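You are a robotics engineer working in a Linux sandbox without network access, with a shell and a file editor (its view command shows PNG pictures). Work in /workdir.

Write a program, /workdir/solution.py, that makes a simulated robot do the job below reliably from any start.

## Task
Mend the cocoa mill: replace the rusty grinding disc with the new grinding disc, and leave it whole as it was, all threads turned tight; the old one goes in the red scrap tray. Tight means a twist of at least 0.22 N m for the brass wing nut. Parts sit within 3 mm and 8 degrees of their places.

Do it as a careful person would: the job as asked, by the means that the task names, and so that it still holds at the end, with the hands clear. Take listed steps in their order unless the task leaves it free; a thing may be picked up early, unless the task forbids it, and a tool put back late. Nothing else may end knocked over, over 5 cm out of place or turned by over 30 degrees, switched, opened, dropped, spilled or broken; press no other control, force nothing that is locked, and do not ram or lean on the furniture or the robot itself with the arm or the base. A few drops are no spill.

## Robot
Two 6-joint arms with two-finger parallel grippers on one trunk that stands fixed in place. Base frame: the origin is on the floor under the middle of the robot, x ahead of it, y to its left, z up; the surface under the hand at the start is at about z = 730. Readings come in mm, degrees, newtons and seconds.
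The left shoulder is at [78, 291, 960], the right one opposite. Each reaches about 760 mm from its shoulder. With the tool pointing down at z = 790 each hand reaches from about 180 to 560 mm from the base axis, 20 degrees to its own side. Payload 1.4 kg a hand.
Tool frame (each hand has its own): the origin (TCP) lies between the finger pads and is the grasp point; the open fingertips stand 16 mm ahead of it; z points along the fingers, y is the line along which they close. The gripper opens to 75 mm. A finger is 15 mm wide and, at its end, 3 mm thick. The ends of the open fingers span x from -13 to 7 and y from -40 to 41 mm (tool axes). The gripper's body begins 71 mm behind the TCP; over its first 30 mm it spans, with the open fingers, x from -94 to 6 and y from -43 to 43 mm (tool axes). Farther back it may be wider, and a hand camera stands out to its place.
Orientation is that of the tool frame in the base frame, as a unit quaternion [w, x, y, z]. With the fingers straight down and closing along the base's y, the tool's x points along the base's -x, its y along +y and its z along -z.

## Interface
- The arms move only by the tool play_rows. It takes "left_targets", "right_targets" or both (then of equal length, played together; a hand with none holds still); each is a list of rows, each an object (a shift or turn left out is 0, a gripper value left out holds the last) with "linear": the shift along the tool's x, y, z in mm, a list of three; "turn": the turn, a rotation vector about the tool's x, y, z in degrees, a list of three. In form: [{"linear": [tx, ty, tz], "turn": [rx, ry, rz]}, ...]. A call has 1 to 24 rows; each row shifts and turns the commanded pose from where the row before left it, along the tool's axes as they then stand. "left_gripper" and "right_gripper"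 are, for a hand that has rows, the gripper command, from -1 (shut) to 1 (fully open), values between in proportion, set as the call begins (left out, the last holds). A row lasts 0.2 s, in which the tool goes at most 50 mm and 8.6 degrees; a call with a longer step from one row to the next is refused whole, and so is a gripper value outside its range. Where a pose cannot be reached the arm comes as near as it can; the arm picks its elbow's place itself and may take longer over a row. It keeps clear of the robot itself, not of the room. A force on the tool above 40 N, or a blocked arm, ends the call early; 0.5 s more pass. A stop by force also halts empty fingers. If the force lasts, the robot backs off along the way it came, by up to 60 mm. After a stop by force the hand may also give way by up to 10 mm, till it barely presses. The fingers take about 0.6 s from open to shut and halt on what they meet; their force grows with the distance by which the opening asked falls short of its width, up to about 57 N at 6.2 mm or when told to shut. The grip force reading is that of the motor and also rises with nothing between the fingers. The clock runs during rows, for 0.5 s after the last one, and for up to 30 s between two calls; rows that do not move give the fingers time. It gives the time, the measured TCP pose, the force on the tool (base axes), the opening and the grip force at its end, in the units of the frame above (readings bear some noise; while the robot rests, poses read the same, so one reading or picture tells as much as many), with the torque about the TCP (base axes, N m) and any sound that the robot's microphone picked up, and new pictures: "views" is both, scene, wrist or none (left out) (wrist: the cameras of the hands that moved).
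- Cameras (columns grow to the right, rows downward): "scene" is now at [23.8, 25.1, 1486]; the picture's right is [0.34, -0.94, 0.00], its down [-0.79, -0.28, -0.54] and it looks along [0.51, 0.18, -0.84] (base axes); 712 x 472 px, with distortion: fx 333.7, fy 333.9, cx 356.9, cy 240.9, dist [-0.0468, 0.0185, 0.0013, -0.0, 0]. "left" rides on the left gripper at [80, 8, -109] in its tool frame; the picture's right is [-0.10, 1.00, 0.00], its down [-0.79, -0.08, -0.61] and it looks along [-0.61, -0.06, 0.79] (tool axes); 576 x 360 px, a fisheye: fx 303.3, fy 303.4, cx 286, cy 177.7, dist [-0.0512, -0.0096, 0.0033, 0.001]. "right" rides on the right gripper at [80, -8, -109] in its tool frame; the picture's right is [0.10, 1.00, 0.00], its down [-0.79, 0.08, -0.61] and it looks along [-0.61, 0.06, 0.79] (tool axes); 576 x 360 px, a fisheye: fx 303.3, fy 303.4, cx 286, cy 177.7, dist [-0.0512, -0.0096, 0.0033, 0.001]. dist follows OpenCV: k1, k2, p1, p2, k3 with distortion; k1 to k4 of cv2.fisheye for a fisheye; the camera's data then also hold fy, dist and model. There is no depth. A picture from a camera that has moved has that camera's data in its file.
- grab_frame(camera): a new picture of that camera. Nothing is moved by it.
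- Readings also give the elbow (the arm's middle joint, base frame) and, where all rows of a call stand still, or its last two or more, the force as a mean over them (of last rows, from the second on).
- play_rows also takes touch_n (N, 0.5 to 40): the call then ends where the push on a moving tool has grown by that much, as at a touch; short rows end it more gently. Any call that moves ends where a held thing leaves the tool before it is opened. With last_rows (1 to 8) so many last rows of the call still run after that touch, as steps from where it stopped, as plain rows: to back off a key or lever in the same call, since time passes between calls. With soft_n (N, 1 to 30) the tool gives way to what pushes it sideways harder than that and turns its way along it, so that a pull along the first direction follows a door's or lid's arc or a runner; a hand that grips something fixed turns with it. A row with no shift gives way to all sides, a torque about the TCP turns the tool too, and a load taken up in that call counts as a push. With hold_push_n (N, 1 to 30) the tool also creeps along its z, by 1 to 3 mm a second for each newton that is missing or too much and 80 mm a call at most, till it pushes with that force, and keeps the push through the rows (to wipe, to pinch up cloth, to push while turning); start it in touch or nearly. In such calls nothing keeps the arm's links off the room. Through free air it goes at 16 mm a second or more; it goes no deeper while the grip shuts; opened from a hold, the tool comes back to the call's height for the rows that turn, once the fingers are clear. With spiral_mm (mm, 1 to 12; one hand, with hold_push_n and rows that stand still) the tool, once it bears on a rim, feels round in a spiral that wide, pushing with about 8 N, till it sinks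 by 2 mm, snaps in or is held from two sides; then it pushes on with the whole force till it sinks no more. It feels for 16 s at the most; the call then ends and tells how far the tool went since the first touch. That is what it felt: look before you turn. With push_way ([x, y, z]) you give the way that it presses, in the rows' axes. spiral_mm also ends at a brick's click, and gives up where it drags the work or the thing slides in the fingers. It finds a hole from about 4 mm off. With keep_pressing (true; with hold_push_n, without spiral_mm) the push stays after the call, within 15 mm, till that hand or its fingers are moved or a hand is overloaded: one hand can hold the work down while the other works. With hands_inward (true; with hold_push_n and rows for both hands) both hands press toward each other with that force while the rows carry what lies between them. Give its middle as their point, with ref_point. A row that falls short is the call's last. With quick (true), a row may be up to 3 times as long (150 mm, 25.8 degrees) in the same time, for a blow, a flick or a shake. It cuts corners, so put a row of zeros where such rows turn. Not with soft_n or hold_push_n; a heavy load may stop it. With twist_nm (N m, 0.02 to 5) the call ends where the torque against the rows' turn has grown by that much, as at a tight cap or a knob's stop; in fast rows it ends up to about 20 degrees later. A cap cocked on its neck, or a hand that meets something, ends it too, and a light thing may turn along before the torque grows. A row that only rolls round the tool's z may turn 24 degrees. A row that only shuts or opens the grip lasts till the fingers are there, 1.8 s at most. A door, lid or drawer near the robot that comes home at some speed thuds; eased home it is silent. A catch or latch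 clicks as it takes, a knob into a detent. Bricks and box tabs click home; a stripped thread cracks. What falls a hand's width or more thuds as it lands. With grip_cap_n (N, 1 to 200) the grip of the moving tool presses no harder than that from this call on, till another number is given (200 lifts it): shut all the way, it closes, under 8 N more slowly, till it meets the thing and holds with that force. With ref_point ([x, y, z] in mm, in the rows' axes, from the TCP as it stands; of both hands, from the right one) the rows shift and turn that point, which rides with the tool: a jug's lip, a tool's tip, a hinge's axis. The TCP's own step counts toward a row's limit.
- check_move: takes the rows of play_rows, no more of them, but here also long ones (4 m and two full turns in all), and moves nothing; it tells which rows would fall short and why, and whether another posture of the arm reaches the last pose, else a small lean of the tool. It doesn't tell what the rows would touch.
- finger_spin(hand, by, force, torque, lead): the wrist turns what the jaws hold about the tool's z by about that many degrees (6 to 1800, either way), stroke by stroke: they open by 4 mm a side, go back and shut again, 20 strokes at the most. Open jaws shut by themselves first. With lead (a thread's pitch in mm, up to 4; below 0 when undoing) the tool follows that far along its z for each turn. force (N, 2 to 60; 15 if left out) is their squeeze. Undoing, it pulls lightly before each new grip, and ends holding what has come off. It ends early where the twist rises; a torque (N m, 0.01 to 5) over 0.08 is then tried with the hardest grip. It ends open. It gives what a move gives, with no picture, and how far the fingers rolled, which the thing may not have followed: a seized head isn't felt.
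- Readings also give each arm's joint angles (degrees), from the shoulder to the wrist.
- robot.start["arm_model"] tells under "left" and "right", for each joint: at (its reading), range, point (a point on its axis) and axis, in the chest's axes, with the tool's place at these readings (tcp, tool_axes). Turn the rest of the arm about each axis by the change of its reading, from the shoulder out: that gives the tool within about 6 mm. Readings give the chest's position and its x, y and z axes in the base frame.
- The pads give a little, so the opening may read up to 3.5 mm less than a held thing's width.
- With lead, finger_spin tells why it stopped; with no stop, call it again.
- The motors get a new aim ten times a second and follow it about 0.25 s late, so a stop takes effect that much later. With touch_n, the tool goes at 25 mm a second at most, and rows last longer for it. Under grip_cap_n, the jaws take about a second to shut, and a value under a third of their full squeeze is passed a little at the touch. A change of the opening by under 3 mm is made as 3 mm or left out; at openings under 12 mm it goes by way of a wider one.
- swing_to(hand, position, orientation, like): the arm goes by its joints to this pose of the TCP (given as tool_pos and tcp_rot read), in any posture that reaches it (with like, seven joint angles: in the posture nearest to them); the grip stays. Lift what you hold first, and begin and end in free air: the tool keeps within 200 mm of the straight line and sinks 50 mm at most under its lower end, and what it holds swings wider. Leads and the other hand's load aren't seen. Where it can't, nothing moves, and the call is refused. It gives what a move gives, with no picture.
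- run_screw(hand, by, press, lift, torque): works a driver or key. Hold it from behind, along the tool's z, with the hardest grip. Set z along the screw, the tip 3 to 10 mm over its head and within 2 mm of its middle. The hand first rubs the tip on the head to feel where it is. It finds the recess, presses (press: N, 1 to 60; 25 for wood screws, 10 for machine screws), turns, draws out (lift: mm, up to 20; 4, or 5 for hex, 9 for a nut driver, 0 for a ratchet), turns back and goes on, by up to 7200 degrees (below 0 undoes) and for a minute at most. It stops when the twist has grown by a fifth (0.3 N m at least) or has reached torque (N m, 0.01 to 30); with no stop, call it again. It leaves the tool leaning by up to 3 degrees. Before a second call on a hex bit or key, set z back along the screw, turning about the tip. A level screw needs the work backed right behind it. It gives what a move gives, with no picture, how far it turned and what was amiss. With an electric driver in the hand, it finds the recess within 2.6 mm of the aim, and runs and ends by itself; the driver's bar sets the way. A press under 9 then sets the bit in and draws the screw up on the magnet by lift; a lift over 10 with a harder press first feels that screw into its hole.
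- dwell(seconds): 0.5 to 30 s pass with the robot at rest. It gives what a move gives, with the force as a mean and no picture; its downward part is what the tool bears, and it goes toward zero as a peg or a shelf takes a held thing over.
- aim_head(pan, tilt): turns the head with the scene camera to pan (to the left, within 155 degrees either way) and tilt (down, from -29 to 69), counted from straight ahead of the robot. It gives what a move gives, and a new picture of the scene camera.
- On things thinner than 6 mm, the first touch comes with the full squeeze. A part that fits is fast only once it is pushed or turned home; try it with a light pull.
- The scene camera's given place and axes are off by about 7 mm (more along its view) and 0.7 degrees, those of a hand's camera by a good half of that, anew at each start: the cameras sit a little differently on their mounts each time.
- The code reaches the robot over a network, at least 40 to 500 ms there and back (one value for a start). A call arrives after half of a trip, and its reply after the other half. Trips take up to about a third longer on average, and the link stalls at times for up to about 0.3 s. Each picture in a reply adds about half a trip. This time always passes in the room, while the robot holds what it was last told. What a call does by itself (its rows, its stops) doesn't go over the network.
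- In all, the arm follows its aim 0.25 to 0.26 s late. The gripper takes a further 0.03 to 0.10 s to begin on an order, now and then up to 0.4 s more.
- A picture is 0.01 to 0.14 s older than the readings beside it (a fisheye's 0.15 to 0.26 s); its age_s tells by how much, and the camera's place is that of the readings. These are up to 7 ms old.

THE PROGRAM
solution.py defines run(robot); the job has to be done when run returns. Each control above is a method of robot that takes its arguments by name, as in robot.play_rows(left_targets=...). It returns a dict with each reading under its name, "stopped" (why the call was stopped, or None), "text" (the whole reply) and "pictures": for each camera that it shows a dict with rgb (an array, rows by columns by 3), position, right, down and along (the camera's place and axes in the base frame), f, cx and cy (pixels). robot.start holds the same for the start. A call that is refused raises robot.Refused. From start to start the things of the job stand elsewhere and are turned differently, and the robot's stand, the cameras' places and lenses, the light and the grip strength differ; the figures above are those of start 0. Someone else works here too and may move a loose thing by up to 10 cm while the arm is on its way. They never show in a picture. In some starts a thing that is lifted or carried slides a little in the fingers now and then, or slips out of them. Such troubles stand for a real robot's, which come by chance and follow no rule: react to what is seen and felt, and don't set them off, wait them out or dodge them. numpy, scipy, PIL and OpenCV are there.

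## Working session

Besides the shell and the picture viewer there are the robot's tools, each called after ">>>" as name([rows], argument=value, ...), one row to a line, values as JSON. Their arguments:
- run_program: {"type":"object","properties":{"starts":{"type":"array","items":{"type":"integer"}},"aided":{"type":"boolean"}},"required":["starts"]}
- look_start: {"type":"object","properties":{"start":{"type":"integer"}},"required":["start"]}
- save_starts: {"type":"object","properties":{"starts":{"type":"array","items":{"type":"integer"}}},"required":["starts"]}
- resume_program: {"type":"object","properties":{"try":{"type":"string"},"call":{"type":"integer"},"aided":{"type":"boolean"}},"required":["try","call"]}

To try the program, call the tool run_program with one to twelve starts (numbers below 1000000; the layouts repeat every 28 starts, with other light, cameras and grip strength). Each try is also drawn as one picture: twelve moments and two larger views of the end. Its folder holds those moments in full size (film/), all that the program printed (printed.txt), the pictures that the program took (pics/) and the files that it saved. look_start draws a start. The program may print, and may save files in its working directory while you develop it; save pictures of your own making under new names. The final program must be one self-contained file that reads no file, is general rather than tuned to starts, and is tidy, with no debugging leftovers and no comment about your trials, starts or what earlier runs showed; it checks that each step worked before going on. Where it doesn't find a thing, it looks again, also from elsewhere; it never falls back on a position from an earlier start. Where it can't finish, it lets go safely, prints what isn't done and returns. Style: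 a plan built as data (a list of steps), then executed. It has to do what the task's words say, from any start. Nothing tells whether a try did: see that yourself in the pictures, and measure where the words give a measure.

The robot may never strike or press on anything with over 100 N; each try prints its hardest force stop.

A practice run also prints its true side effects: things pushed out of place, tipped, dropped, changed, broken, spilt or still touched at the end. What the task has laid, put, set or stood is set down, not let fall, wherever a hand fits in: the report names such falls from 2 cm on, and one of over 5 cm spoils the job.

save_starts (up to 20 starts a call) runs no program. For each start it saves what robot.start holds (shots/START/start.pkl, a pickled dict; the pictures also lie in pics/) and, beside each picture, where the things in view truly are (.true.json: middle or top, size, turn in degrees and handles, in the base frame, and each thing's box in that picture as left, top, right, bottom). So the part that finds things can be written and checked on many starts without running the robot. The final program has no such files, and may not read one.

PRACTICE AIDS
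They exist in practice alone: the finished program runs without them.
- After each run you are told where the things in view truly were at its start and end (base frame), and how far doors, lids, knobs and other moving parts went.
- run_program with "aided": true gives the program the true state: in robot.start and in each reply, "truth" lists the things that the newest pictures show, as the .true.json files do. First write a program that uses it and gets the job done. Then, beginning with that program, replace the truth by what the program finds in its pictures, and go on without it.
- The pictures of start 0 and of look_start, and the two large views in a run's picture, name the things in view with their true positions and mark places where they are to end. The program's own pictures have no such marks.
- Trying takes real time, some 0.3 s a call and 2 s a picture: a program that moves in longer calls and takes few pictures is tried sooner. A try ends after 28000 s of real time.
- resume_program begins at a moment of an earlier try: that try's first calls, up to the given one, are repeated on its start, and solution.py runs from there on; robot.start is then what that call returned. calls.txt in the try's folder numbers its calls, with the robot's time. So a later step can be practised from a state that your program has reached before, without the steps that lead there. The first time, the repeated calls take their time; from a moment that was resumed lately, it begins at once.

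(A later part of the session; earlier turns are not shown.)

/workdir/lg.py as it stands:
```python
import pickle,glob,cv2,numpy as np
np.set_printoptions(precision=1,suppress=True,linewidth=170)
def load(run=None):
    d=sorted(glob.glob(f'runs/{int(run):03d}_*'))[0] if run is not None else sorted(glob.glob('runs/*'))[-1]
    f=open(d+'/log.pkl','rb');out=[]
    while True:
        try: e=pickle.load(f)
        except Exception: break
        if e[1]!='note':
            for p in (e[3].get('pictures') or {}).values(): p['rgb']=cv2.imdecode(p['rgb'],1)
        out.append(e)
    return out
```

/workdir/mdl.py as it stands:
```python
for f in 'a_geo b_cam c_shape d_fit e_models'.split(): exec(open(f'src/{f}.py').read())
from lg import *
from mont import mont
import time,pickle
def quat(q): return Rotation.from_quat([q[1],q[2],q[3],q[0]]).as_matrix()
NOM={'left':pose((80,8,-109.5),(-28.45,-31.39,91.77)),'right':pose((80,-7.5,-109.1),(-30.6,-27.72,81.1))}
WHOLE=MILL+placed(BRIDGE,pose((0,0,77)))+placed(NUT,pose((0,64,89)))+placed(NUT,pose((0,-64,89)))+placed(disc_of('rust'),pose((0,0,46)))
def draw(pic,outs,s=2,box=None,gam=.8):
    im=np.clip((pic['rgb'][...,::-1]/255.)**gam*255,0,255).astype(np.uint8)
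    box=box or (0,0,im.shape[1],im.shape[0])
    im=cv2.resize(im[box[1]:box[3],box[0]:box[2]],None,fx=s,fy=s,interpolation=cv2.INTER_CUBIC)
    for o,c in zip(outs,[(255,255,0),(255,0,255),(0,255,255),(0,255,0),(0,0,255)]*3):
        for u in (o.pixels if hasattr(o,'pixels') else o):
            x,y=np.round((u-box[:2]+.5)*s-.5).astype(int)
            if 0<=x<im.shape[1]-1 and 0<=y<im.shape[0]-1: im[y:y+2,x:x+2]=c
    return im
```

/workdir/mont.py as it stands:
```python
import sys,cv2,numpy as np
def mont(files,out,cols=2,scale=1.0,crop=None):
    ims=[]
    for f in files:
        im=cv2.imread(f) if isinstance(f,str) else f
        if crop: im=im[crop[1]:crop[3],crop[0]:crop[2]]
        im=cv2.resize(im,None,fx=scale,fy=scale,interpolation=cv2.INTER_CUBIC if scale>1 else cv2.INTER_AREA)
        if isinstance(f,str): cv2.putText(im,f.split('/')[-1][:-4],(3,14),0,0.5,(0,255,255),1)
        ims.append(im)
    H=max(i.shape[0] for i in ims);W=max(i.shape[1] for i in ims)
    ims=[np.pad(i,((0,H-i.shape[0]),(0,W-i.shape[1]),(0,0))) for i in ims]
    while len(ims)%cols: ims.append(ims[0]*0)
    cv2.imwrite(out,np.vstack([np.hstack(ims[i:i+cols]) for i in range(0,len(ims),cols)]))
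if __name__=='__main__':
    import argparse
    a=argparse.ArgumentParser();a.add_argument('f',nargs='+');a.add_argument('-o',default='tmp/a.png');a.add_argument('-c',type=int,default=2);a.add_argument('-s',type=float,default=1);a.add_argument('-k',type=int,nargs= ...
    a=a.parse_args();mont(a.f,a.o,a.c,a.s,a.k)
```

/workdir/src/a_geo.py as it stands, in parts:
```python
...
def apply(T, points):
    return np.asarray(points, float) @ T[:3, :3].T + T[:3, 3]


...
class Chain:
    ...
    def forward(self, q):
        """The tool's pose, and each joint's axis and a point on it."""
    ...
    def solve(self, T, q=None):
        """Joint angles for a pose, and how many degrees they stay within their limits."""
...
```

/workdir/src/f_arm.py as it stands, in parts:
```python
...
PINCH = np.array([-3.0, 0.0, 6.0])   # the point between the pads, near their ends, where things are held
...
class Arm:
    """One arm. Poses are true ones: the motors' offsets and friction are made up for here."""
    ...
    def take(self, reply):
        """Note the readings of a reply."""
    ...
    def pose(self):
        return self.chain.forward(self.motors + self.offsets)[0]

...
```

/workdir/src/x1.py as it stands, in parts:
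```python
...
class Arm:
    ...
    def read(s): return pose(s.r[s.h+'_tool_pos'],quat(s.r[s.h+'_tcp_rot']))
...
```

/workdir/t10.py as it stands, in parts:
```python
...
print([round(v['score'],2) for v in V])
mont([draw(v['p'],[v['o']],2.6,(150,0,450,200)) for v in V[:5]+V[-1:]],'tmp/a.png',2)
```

View /workdir/tmp/c.png

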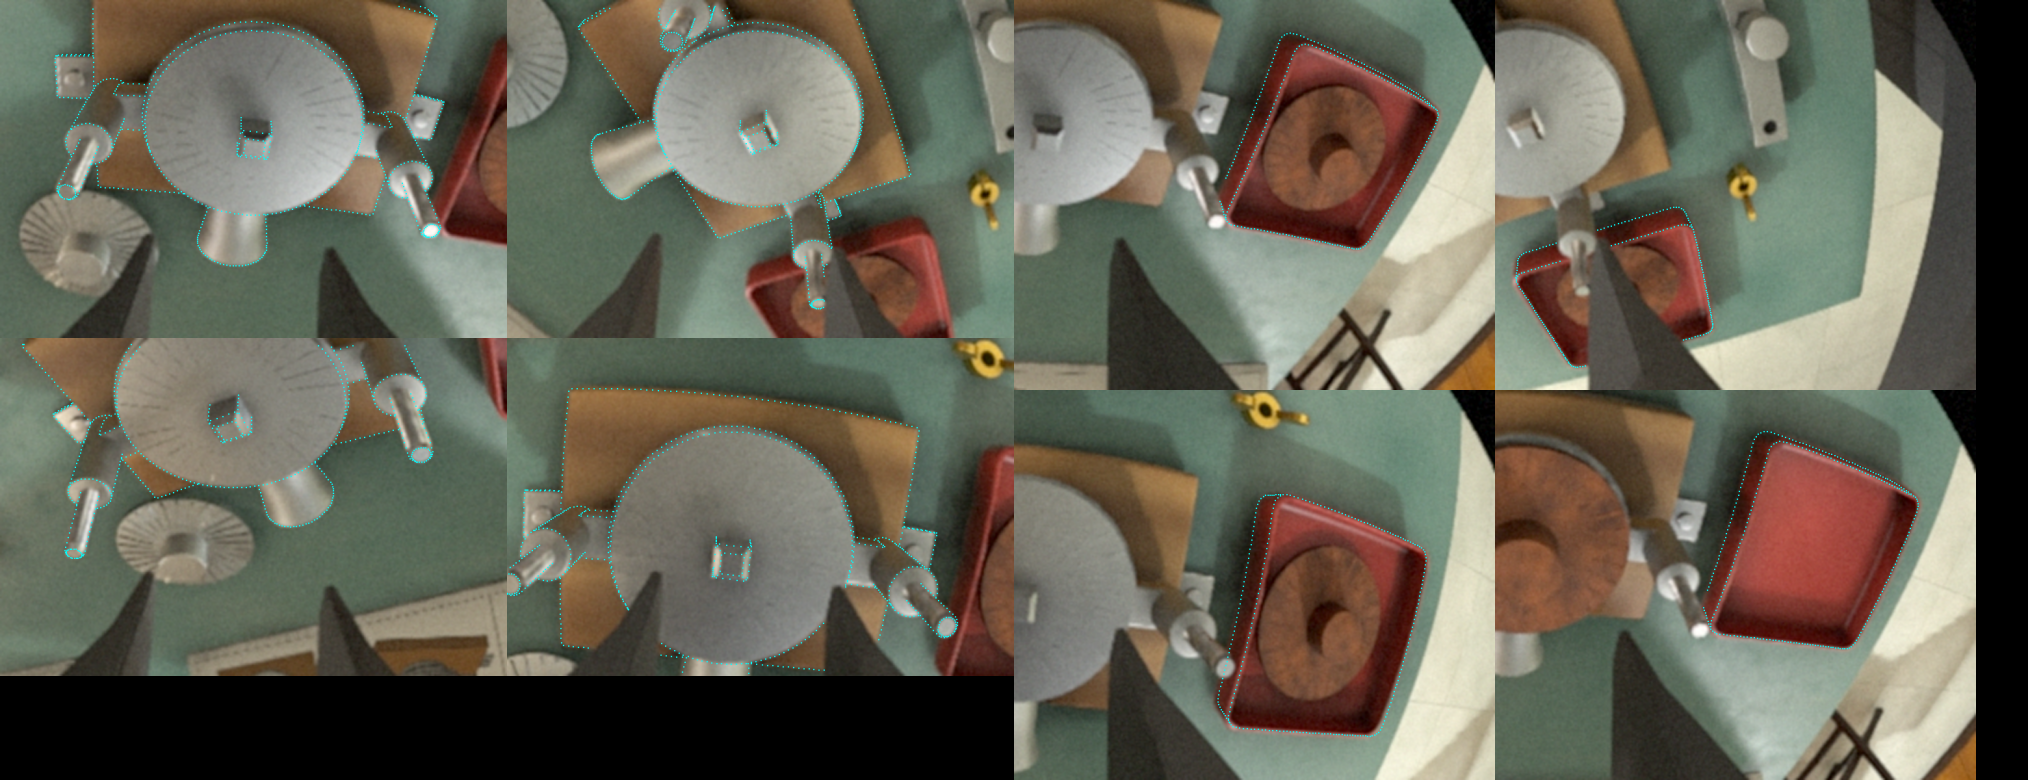

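```bash
cd /workdir && cat > t12.py <<'E'
from mdl import *
exec(open('src/f_arm.py').read())
np.set_printoptions(precision=2,suppress=True,linewidth=200)
L6=load(6);L7=load(7)
class R: start=L6[0][3]
arms=[Arm(R,'left'),Arm(R,'right')]
for tag,L in (('6',L6),('7',L7)):
  for n,name,kw,r in L:
    if name!='play_rows': continue
    for a in arms:
        rows=kw.get(a.side+'_targets',[])
        if not rows: continue
        before=a.motors.copy()
        for row in rows: a.aim=a.aim@pose(row['linear'],row['turn'])
        a.take(r)
        lag=a.chain.solve(a.aim,a.motors)[0]-a.motors
        T,pts,ax=a.chain.forward(a.motors);tau=np.cross(ax,apply(T,PINCH)-pts)[:,2]/1000
        if a.side=='right' and (tag=='7' and n<40 or tag=='6' and n>265): print(tag,n,'w%3.0f'%a.width,'lag',lag,'moved',np.round(a.motors-before,1),'arm',tau[1:4],'F',np.round(a.force,1))
E
python3 t12.py
```

```text
6 266 w 65 lag [ 0.33 -0.17  2.32 -1.48  0.93  1.11] moved [ 31.4  36.8 -29.   -5.4   4.9  30.5] arm [-0.38 -0.24 -0.  ] F [-0.2 -0.5  2.6]
6 268 w 65 lag [ 0.35  0.09  1.94 -0.97  0.66  0.88] moved [ 0.1  1.7  3.4 -5.5  0.2  0.3] arm [-0.38 -0.24 -0.  ] F [ 0.4 -0.7  2.2]
6 270 w 65 lag [ 0.4  -1.61  2.01 -0.65  0.77  0.82] moved [-0.  -0.2  0.7 -0.6  0.1  0.1] arm [-0.38 -0.24 -0.01] F [5.4 2.7 1.2]
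6 272 w 65 lag [ 0.37 -2.32  2.04  0.87  0.75  0.68] moved [ 0.  -0.1  0.1  0.   0.   0.1] arm [-0.38 -0.24 -0.01] F [5.2 2.2 0.1]
6 274 w 65 lag [ 0.34 -2.46  1.98  0.59  0.58  0.55] moved [ 0.  -0.6  0.1  0.6  0.2  0.1] arm [-0.37 -0.24 -0.01] F [ 5.5  2.4 -0.9]
6 276 w 23 lag [ 0.29 -2.46  1.98  0.59  0.57  0.5 ] moved [ 0.1  0.  -0.   0.   0.   0.1] arm [-0.37 -0.24 -0.01] F [ 6.3  2.2 -0.2]
6 278 w 23 lag [ 0.27 -2.28 -0.27  0.37  0.33  0.45] moved [-0.   0.  -1.6  1.8  0.  -0. ] arm [-0.38 -0.24 -0.  ] F [-2.6 -2.1 -5.4]
6 280 w 23 lag [ 0.38 -2.97 -0.72  1.14  0.54  0.48] moved [-0.  -0.2 -0.6  1.   0.  -0. ] arm [-0.38 -0.24 -0.  ] F [-0.4 -1.7 -6.1]
6 282 w 23 lag [ 0.25 -3.25 -0.48  0.92  0.42  0.83] moved [-0.1  0.  -2.3  3.1 -0.1 -0. ] arm [-0.38 -0.24 -0.  ] F [-0.1 -0.4 -5.5]
6 284 w 23 lag [ 0.42 -3.48 -0.48  0.84  0.69  0.62] moved [ 0.  -1.6 -0.8  2.   0.  -0. ] arm [-0.38 -0.25 -0.  ] F [ 0.7 -1.4 -6.1]
6 286 w 23 lag [ 0.83 -3.09  2.02 -0.1   0.33  1.14] moved [  0.1 -14.5  14.4   0.6  -0.1   0.4] arm [-0.31 -0.24 -0.  ] F [ 4.6  2.4 -2.6]
6 287 w 23 lag [ 0.53 -1.06 -0.39  1.26  0.78  1.37] moved [ 4.4  3.9 -4.5  1.   0.1  3.9] arm [-0.33 -0.24 -0.  ] F [-3.  -4.2 -3.5]
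6 291 w 23 lag [ 0.91 -1.08 -0.26  1.19 -0.27 -0.5 ] moved [  2.    0.1  -0.3   1.8 -13.8 -86.3] arm [-0.33 -0.25 -0.  ] F [-2.1 -2.3 -3.5]
6 295 w 23 lag [ 0.76 -3.24  0.99  0.63  0.67  1.46] moved [ 0.9 -2.8 11.8 -9.7 14.3 89.3] arm [-0.3  -0.23  0.  ] F [ 3.9  2.8 -2.9]
6 296 w 23 lag [ 0.53 -0.88  1.06 -0.12  0.68  0.99] moved [  4.6   5.   14.9 -19.4   0.6   4.9] arm [-0.27 -0.18  0.  ] F [ 1.2 -0.3 -0.2]
6 298 w 23 lag [ 0.57  1.97  2.01 -3.76  0.46  0.72] moved [ 0.1  1.8  0.5 -3.   0.2  0. ] arm [-0.28 -0.18 -0.  ] F [-0.6 -0.2 -0.6]
6 300 w 65 lag [ 0.72  1.98  1.96 -3.47  0.56  0.76] moved [-0.1 -0.   0.  -0.3 -0.1 -0. ] arm [-0.28 -0.18 -0.  ] F [-1.8 -2.4  1.1]
6 301 w 65 lag [ 0.93  0.25  2.1  -2.02  0.65  1.19] moved [-0.1 -7.4 -6.2 11.2  0.  -0.1] arm [-0.3  -0.23 -0.01] F [-0.1 -0.9 -1.5]
6 303 w 65 lag [ 1.21 -1.43  2.89 -2.17  0.75  1.3 ] moved [ -0.1  -8.1 -11.2  19.8   0.2   0. ] arm [-0.29 -0.26 -0.01] F [-0.1 -0.6 -2.6]
6 304 w 65 lag [ 0.27  0.87  2.3  -2.12 -0.33 -0.27] moved [-13.1  24.5 -23.5  -2.1  -1.9 -13.1] arm [-0.39 -0.25 -0.01] F [-5.4 -4.2 -0.5]
6 306 w 65 lag [ 0.79  0.47  2.67 -2.45 -0.35 -0.27] moved [  1.1   0.   -0.2   1.  -10.1 -58.2] arm [-0.39 -0.25 -0.01] F [-3.8 -3.4 -1. ]
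6 308 w 65 lag [ 0.65  1.3   1.87 -1.72  0.84  1.12] moved [ 4.4 -6.3  9.8 -6.1 27.  91.5] arm [-0.39 -0.27 -0.03] F [-3.8 -4.4  0.4]
6 310 w 65 lag [-0.61 -2.43  3.22 -1.88 -0.77 -1.44] moved [-35.9 -31.1  19.7  12.3 -22.  -63.3] arm [-0.23 -0.26 -0.01] F [ 0.5  1.2 -3.1]
7 1 w 65 lag [ 0.29  0.72  3.08 -3.38  0.81  0.8 ] moved [ 30.5  36.4 -23.4  -9.1   3.4  31.8] arm [-0.37 -0.24  0.  ] F [1.1 0.  2.9]
7 3 w 50 lag [ 0.23  0.69  2.87 -2.78  0.73  0.88] moved [ 0.1  0.   0.2 -0.6  0.1 -0.1] arm [-0.37 -0.24  0.  ] F [1.7 0.6 1.6]
7 4 w 50 lag [ 0.51  1.73  2.7  -3.24  0.8   0.09] moved [  1.    3.9   5.6 -11.1   1.5   0.1] arm [-0.38 -0.23 -0.01] F [-0.2 -0.3  1.7]
7 6 w 50 lag [ 0.64  2.1   2.69 -4.09  0.86 -0.27] moved [ 0.1  0.3  1.8 -2.   0.3 -1.2] arm [-0.37 -0.22 -0.01] F [0.1 0.4 6.2]
7 8 w 50 lag [ 0.81  1.87  1.07 -3.56  0.86  0.12] moved [ 0.   0.7 -2.3 -1.2 -0.  -0.4] arm [-0.39 -0.24 -0.02] F [-3.6 -3.6  1.3]
7 10 w 50 lag [ 0.85  1.86  2.24 -1.59  0.79  1.15] moved [0.1 0.  0.5 3.2 0.1 0.2] arm [-0.37 -0.22 -0.  ] F [ 0.3 -0.6  1.7]
7 12 w 50 lag [ 0.78 -0.48  2.39 -3.38  0.65  1.14] moved [ 0.2 -0.8  1.5 -1.   0.1  0.5] arm [-0.37 -0.22 -0.  ] F [ 4.6  1.  -1.9]
7 13 w 30 lag [ 0.51 -0.34  2.2  -2.78  0.91  0.77] moved [ 0.3 -0.1  0.2 -0.6 -0.3  0.4] arm [-0.37 -0.22 -0.  ] F [4.6 2.8 0.5]
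7 15 w 30 lag [ 0.37 -1.73  1.2  -2.86  0.83  0.62] moved [-0.2  0.  -3.2  4.4  0.2 -0. ] arm [-0.37 -0.22  0.  ] F [-1.6 -2.  -5.3]
7 17 w 30 lag [ 0.23 -2.29  1.02 -2.05  0.67  0.47] moved [-0.2 -0.8 -0.3  0.7  0.1  0. ] arm [-0.37 -0.23 -0.  ] F [-0.6 -0.4 -7.4]
7 19 w 30 lag [ 0.1  -2.62  1.47 -2.2   0.62  0.48] moved [-0.1 -0.7 -1.3  2.  -0.  -0.1] arm [-0.38 -0.23 -0.  ] F [-0.8 -0.3 -6.4]
7 21 w 30 lag [ 0.14 -2.72  1.5  -2.06  0.79  0.56] moved [ 0.  -2.4 -3.4  5.9  0.   0. ] arm [-0.38 -0.24 -0.  ] F [-1.1  0.4 -6.5]
7 23 w 30 lag [ 0.22 -2.75  2.5  -2.5   0.75  0.57] moved [-0.1 -1.3 -3.7  4.5  0.  -0. ] arm [-0.38 -0.25 -0.  ] F [-0.7  0.2 -5.8]
7 24 w 30 lag [-0.27 -2.08  1.27 -2.88 -2.7  -1.09] moved [-11.6 -28.   29.8  -8.6 -39.9 -95.2] arm [-0.3  -0.29 -0.05] F [-0.8  0.7 -6.4]
7 28 w 30 lag [ 0.55 -0.22  1.77 -2.26  0.43  1.15] moved [ 10.4  16.7 -15.2   5.4  40.1  93.8] arm [-0.33 -0.24 -0.  ] F [-5.2 -3.7 -5.4]
7 29 w 30 lag [ 0.46  0.22  2.45 -3.73 -0.24 -0.09] moved [ 18.7  39.2 -40.   -4.4  -4.4 -26.3] arm [-0.48 -0.26 -0.02] F [-0.6  0.6 -2.4]
7 31 w 30 lag [ 0.54  0.95  2.99 -4.69 -0.08 -0.11] moved [ 0.3  1.   3.6 -6.   0.1 -0.9] arm [-0.49 -0.26 -0.03] F [1.1 1.  1.7]
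7 32 w 50 lag [ 0.54  0.99  2.99 -3.83 -0.12  0.01] moved [ 0.  -0.   0.  -0.9  0.  -0.1] arm [-0.49 -0.27 -0.03] F [-0.9 -0.5  1.2]
7 33 w 50 lag [ 0.74 -2.51  4.22 -2.63 -0.1   0.25] moved [ -0.2  -5.4 -17.9  21.4  -0.   -0.2] arm [-0.5  -0.29 -0.04] F [ 1.9  1.9 -2.2]
7 35 w 50 lag [ 0.42 -0.74  3.2  -3.93  0.56  1.2 ] moved [-18.1 -25.1  46.  -13.2   4.5  27.5] arm [-0.37 -0.25 -0.01] F [ 4.3  2.4 -0.1]
7 37 w 50 lag [ 0.79  0.86  2.4  -2.5  -0.35 -0.41] moved [  1.4   0.   -3.1   3.3 -10.4 -56.5] arm [-0.38 -0.25 -0.01] F [-2.5 -2.8 -0.5]
7 39 w 50 lag [ 0.71  1.09  2.14 -2.13  0.83  1.14] moved [ 4.4 -3.5  7.6 -5.5 26.9 91.5] arm [-0.38 -0.27 -0.03] F [-3.7 -5.  -1.8]
```

```bash
cd /workdir && cat > t13.py <<'E'
from mdl import *
from scipy.optimize import least_squares
exec(open('src/f_arm.py').read())
np.set_printoptions(precision=2,suppress=True,linewidth=200)
L6=load(6);L7=load(7)
class R: start=L6[0][3]
arms=[Arm(R,'left'),Arm(R,'right')]
D={'left':[],'right':[]}
for L in (L6,L7):
  for n,name,kw,r in L:
    if name!='play_rows': continue
    for a in arms:
        rows=kw.get(a.side+'_targets',[])
        if not rows: continue
        for row in rows: a.aim=a.aim@pose(row['linear'],row['turn'])
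        a.take(r)
        T,pts,ax=a.chain.forward(a.motors)
        tau=np.cross(ax,T[:3,3]-pts)@a.force/1000+ax@a.torque
        D[a.side].append((n,a.aim.copy(),a.motors.copy(),tau,a.chain.solve(a.aim,a.motors)[0]-a.motors))
print(L6[5][3]['text'] if L6[5][1]!='note' else L6[4][3]['text'])
for a in arms:
    d=D[a.side];lag=np.array([x[4] for x in d]);tau=np.array([x[3] for x in d])
    for j in range(6):
        # differences between neighbouring calls with a small move
        i=[k for k in range(1,len(d)) if np.abs(d[k][2]-d[k-1][2]).max()<6]
        dl=np.array([lag[k,j]-lag[k-1,j] for k in i]);dt=np.array([tau[k,j]-tau[k-1,j] for k in i])
        s=dl@dt/(dl@dl);print(a.side,j,'slope %.3f'%s,'corr %.2f'%np.corrcoef(dl,dt)[0,1],'sd lag %.2f'%dl.std(),'res %.3f'%(dt-s*dl).std())
import matplotlib;matplotlib.use('Agg');import matplotlib.pyplot as plt
f,A=plt.subplots(2,6,figsize=(20,7))
for r,a in enumerate(arms):
    d=D[a.side]
    for j in range(6): A[r,j].scatter([x[4][j] for x in d],[x[3][j] for x in d],c=range(len(d)),s=12);A[r,j].grid()
plt.tight_layout();plt.savefig('tmp/a.png',dpi=80)
E
python3 t13.py
```

```text
taken
left 0 slope -0.387 corr -0.17 sd lag 0.16 res 0.406
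left 1 slope -1.301 corr -0.65 sd lag 1.05 res 1.680
left 2 slope -1.606 corr -0.79 sd lag 1.18 res 1.428
left 3 slope 0.673 corr 0.42 sd lag 0.93 res 1.217
left 4 slope -0.156 corr -0.23 sd lag 0.26 res 0.167
left 5 slope -0.347 corr -0.61 sd lag 0.47 res 0.213
right 0 slope -0.306 corr -0.17 sd lag 0.12 res 0.288
right 1 slope -0.720 corr -0.66 sd lag 1.30 res 1.123
right 2 slope -1.329 corr -0.81 sd lag 0.96 res 0.892
right 3 slope 0.095 corr 0.06 sd lag 0.98 res 0.797
right 4 slope -0.038 corr -0.06 sd lag 0.19 res 0.133
right 5 slope -0.175 corr -0.61 sd lag 0.51 res 0.117Traceback (most recent call last):
  File "/workdir/t13.py", line 28, in <module>
    import matplotlib;matplotlib.use('Agg');import matplotlib.pyplot as plt
    ^^^^^^^^^^^^^^^^^
ModuleNotFoundError: No module named 'matplotlib'
```

View /workdir/tmp/a.png

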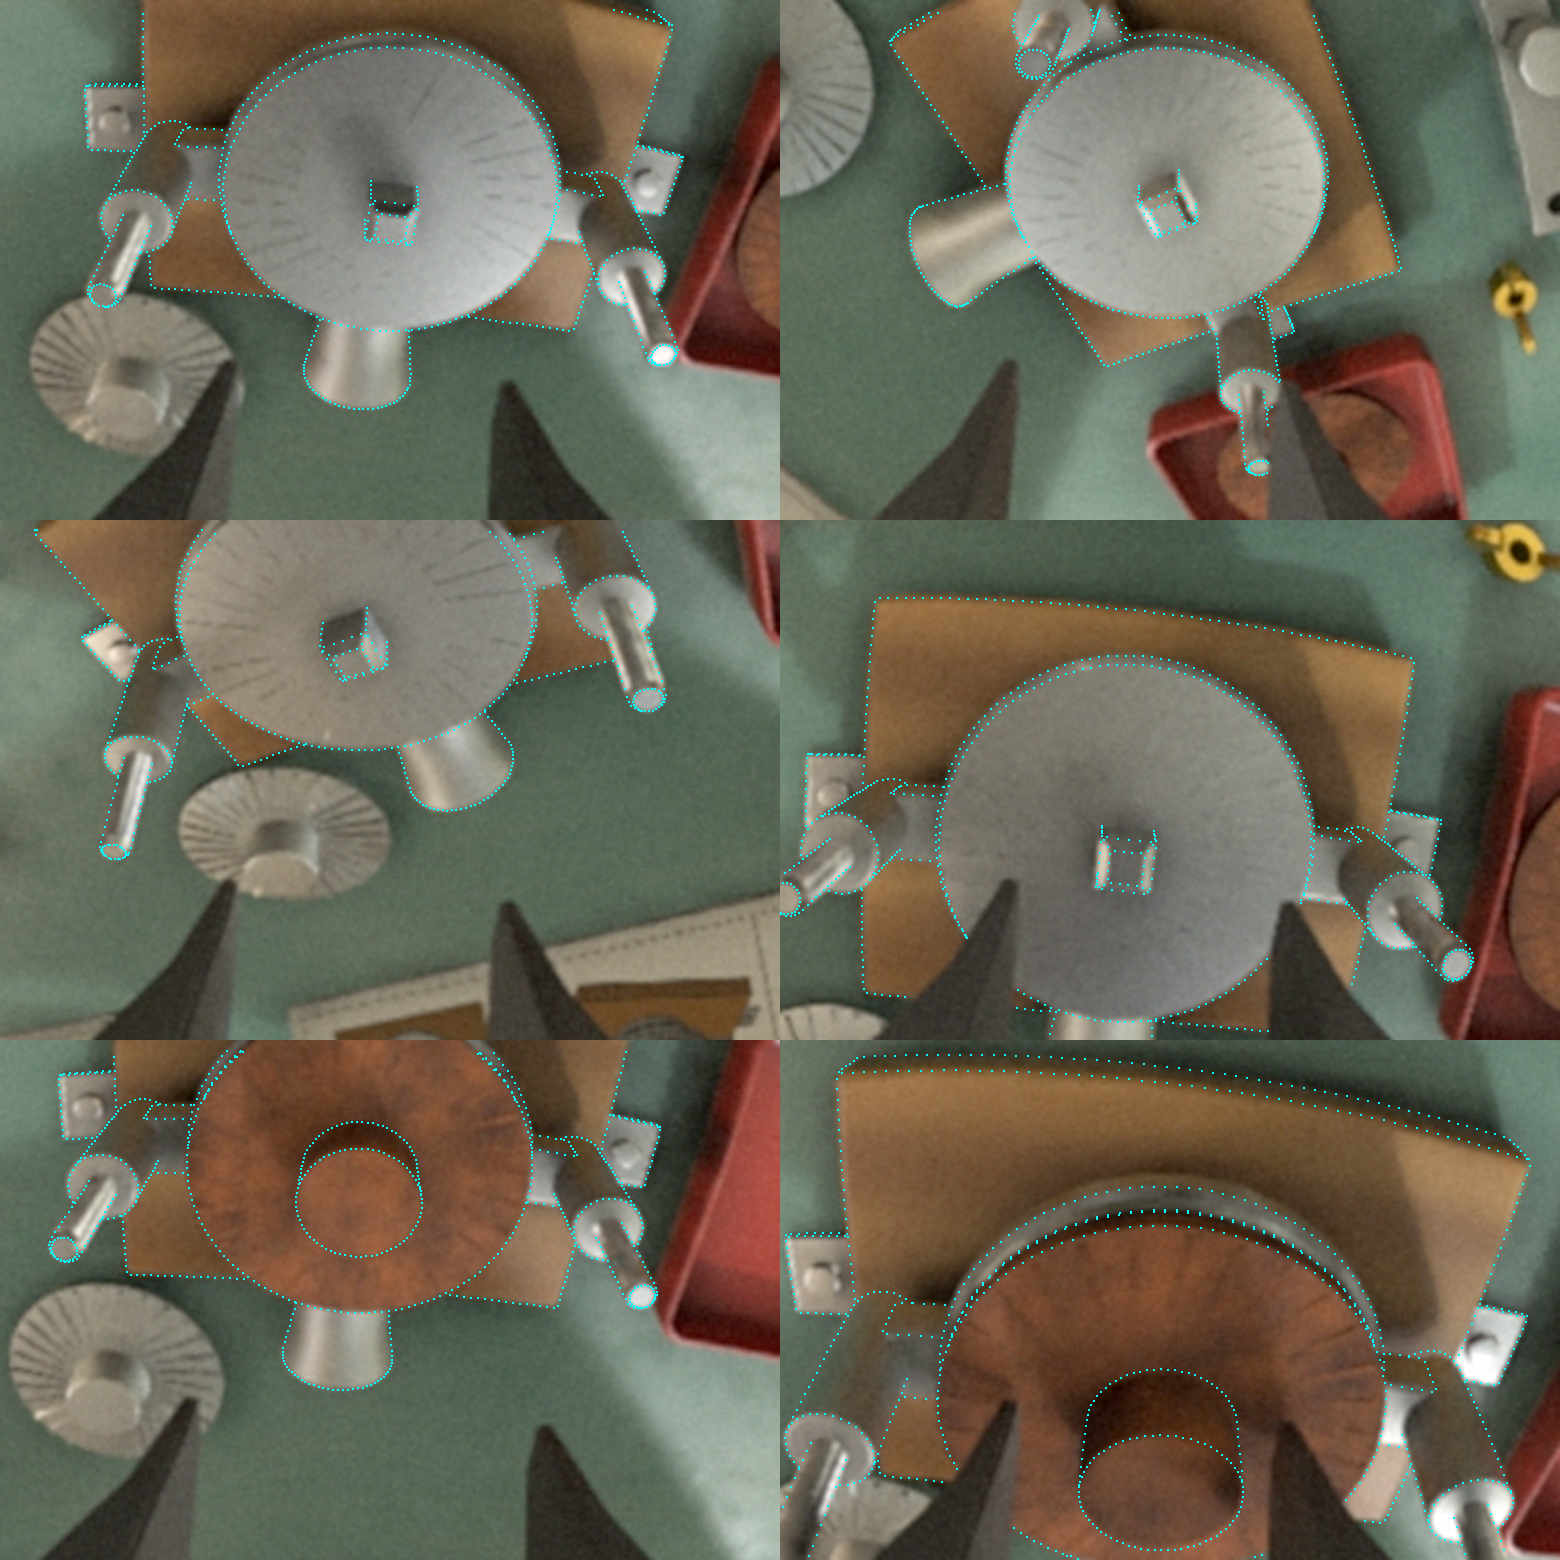

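```bash
cd /workdir && python3 - <<'E'
from mdl import *
from collections import Counter
for run in (3,4,5,6,7):
    L=load(run)
    print(run,Counter((r['stopped'],r['text'][:150]) for n,name,kw,r in L if name=='play_rows'))
L=load(6)
for n,name,kw,r in L:
    if name=='play_rows' and 295<=n<=303:
        rows=kw['right_targets'];print(n,len(rows),np.sum([x['linear'] for x in rows],0),np.sum([x['turn'] for x in rows],0),r['right_tool_pos'],r['clock'],r['right_contact_force'])
print(r.keys())
E
```

```text
Traceback (most recent call last):
  File "<stdin>", line 4, in <module>
  File "/workdir/lg.py", line 10, in load
    for p in (e[3].get('pictures') or {}).values(): p['rgb']=cv2.imdecode(p['rgb'],1)
                                                             ~~~~~~~~~~~~^^^^^^^^^^^^
cv2.error: OpenCV(4.12.0) /io/opencv/modules/imgcodecs/src/loadsave.cpp:1268: error: (-215:Assertion failed) buf.checkVector(1, CV_8U) > 0 in function 'imdecode_'
```

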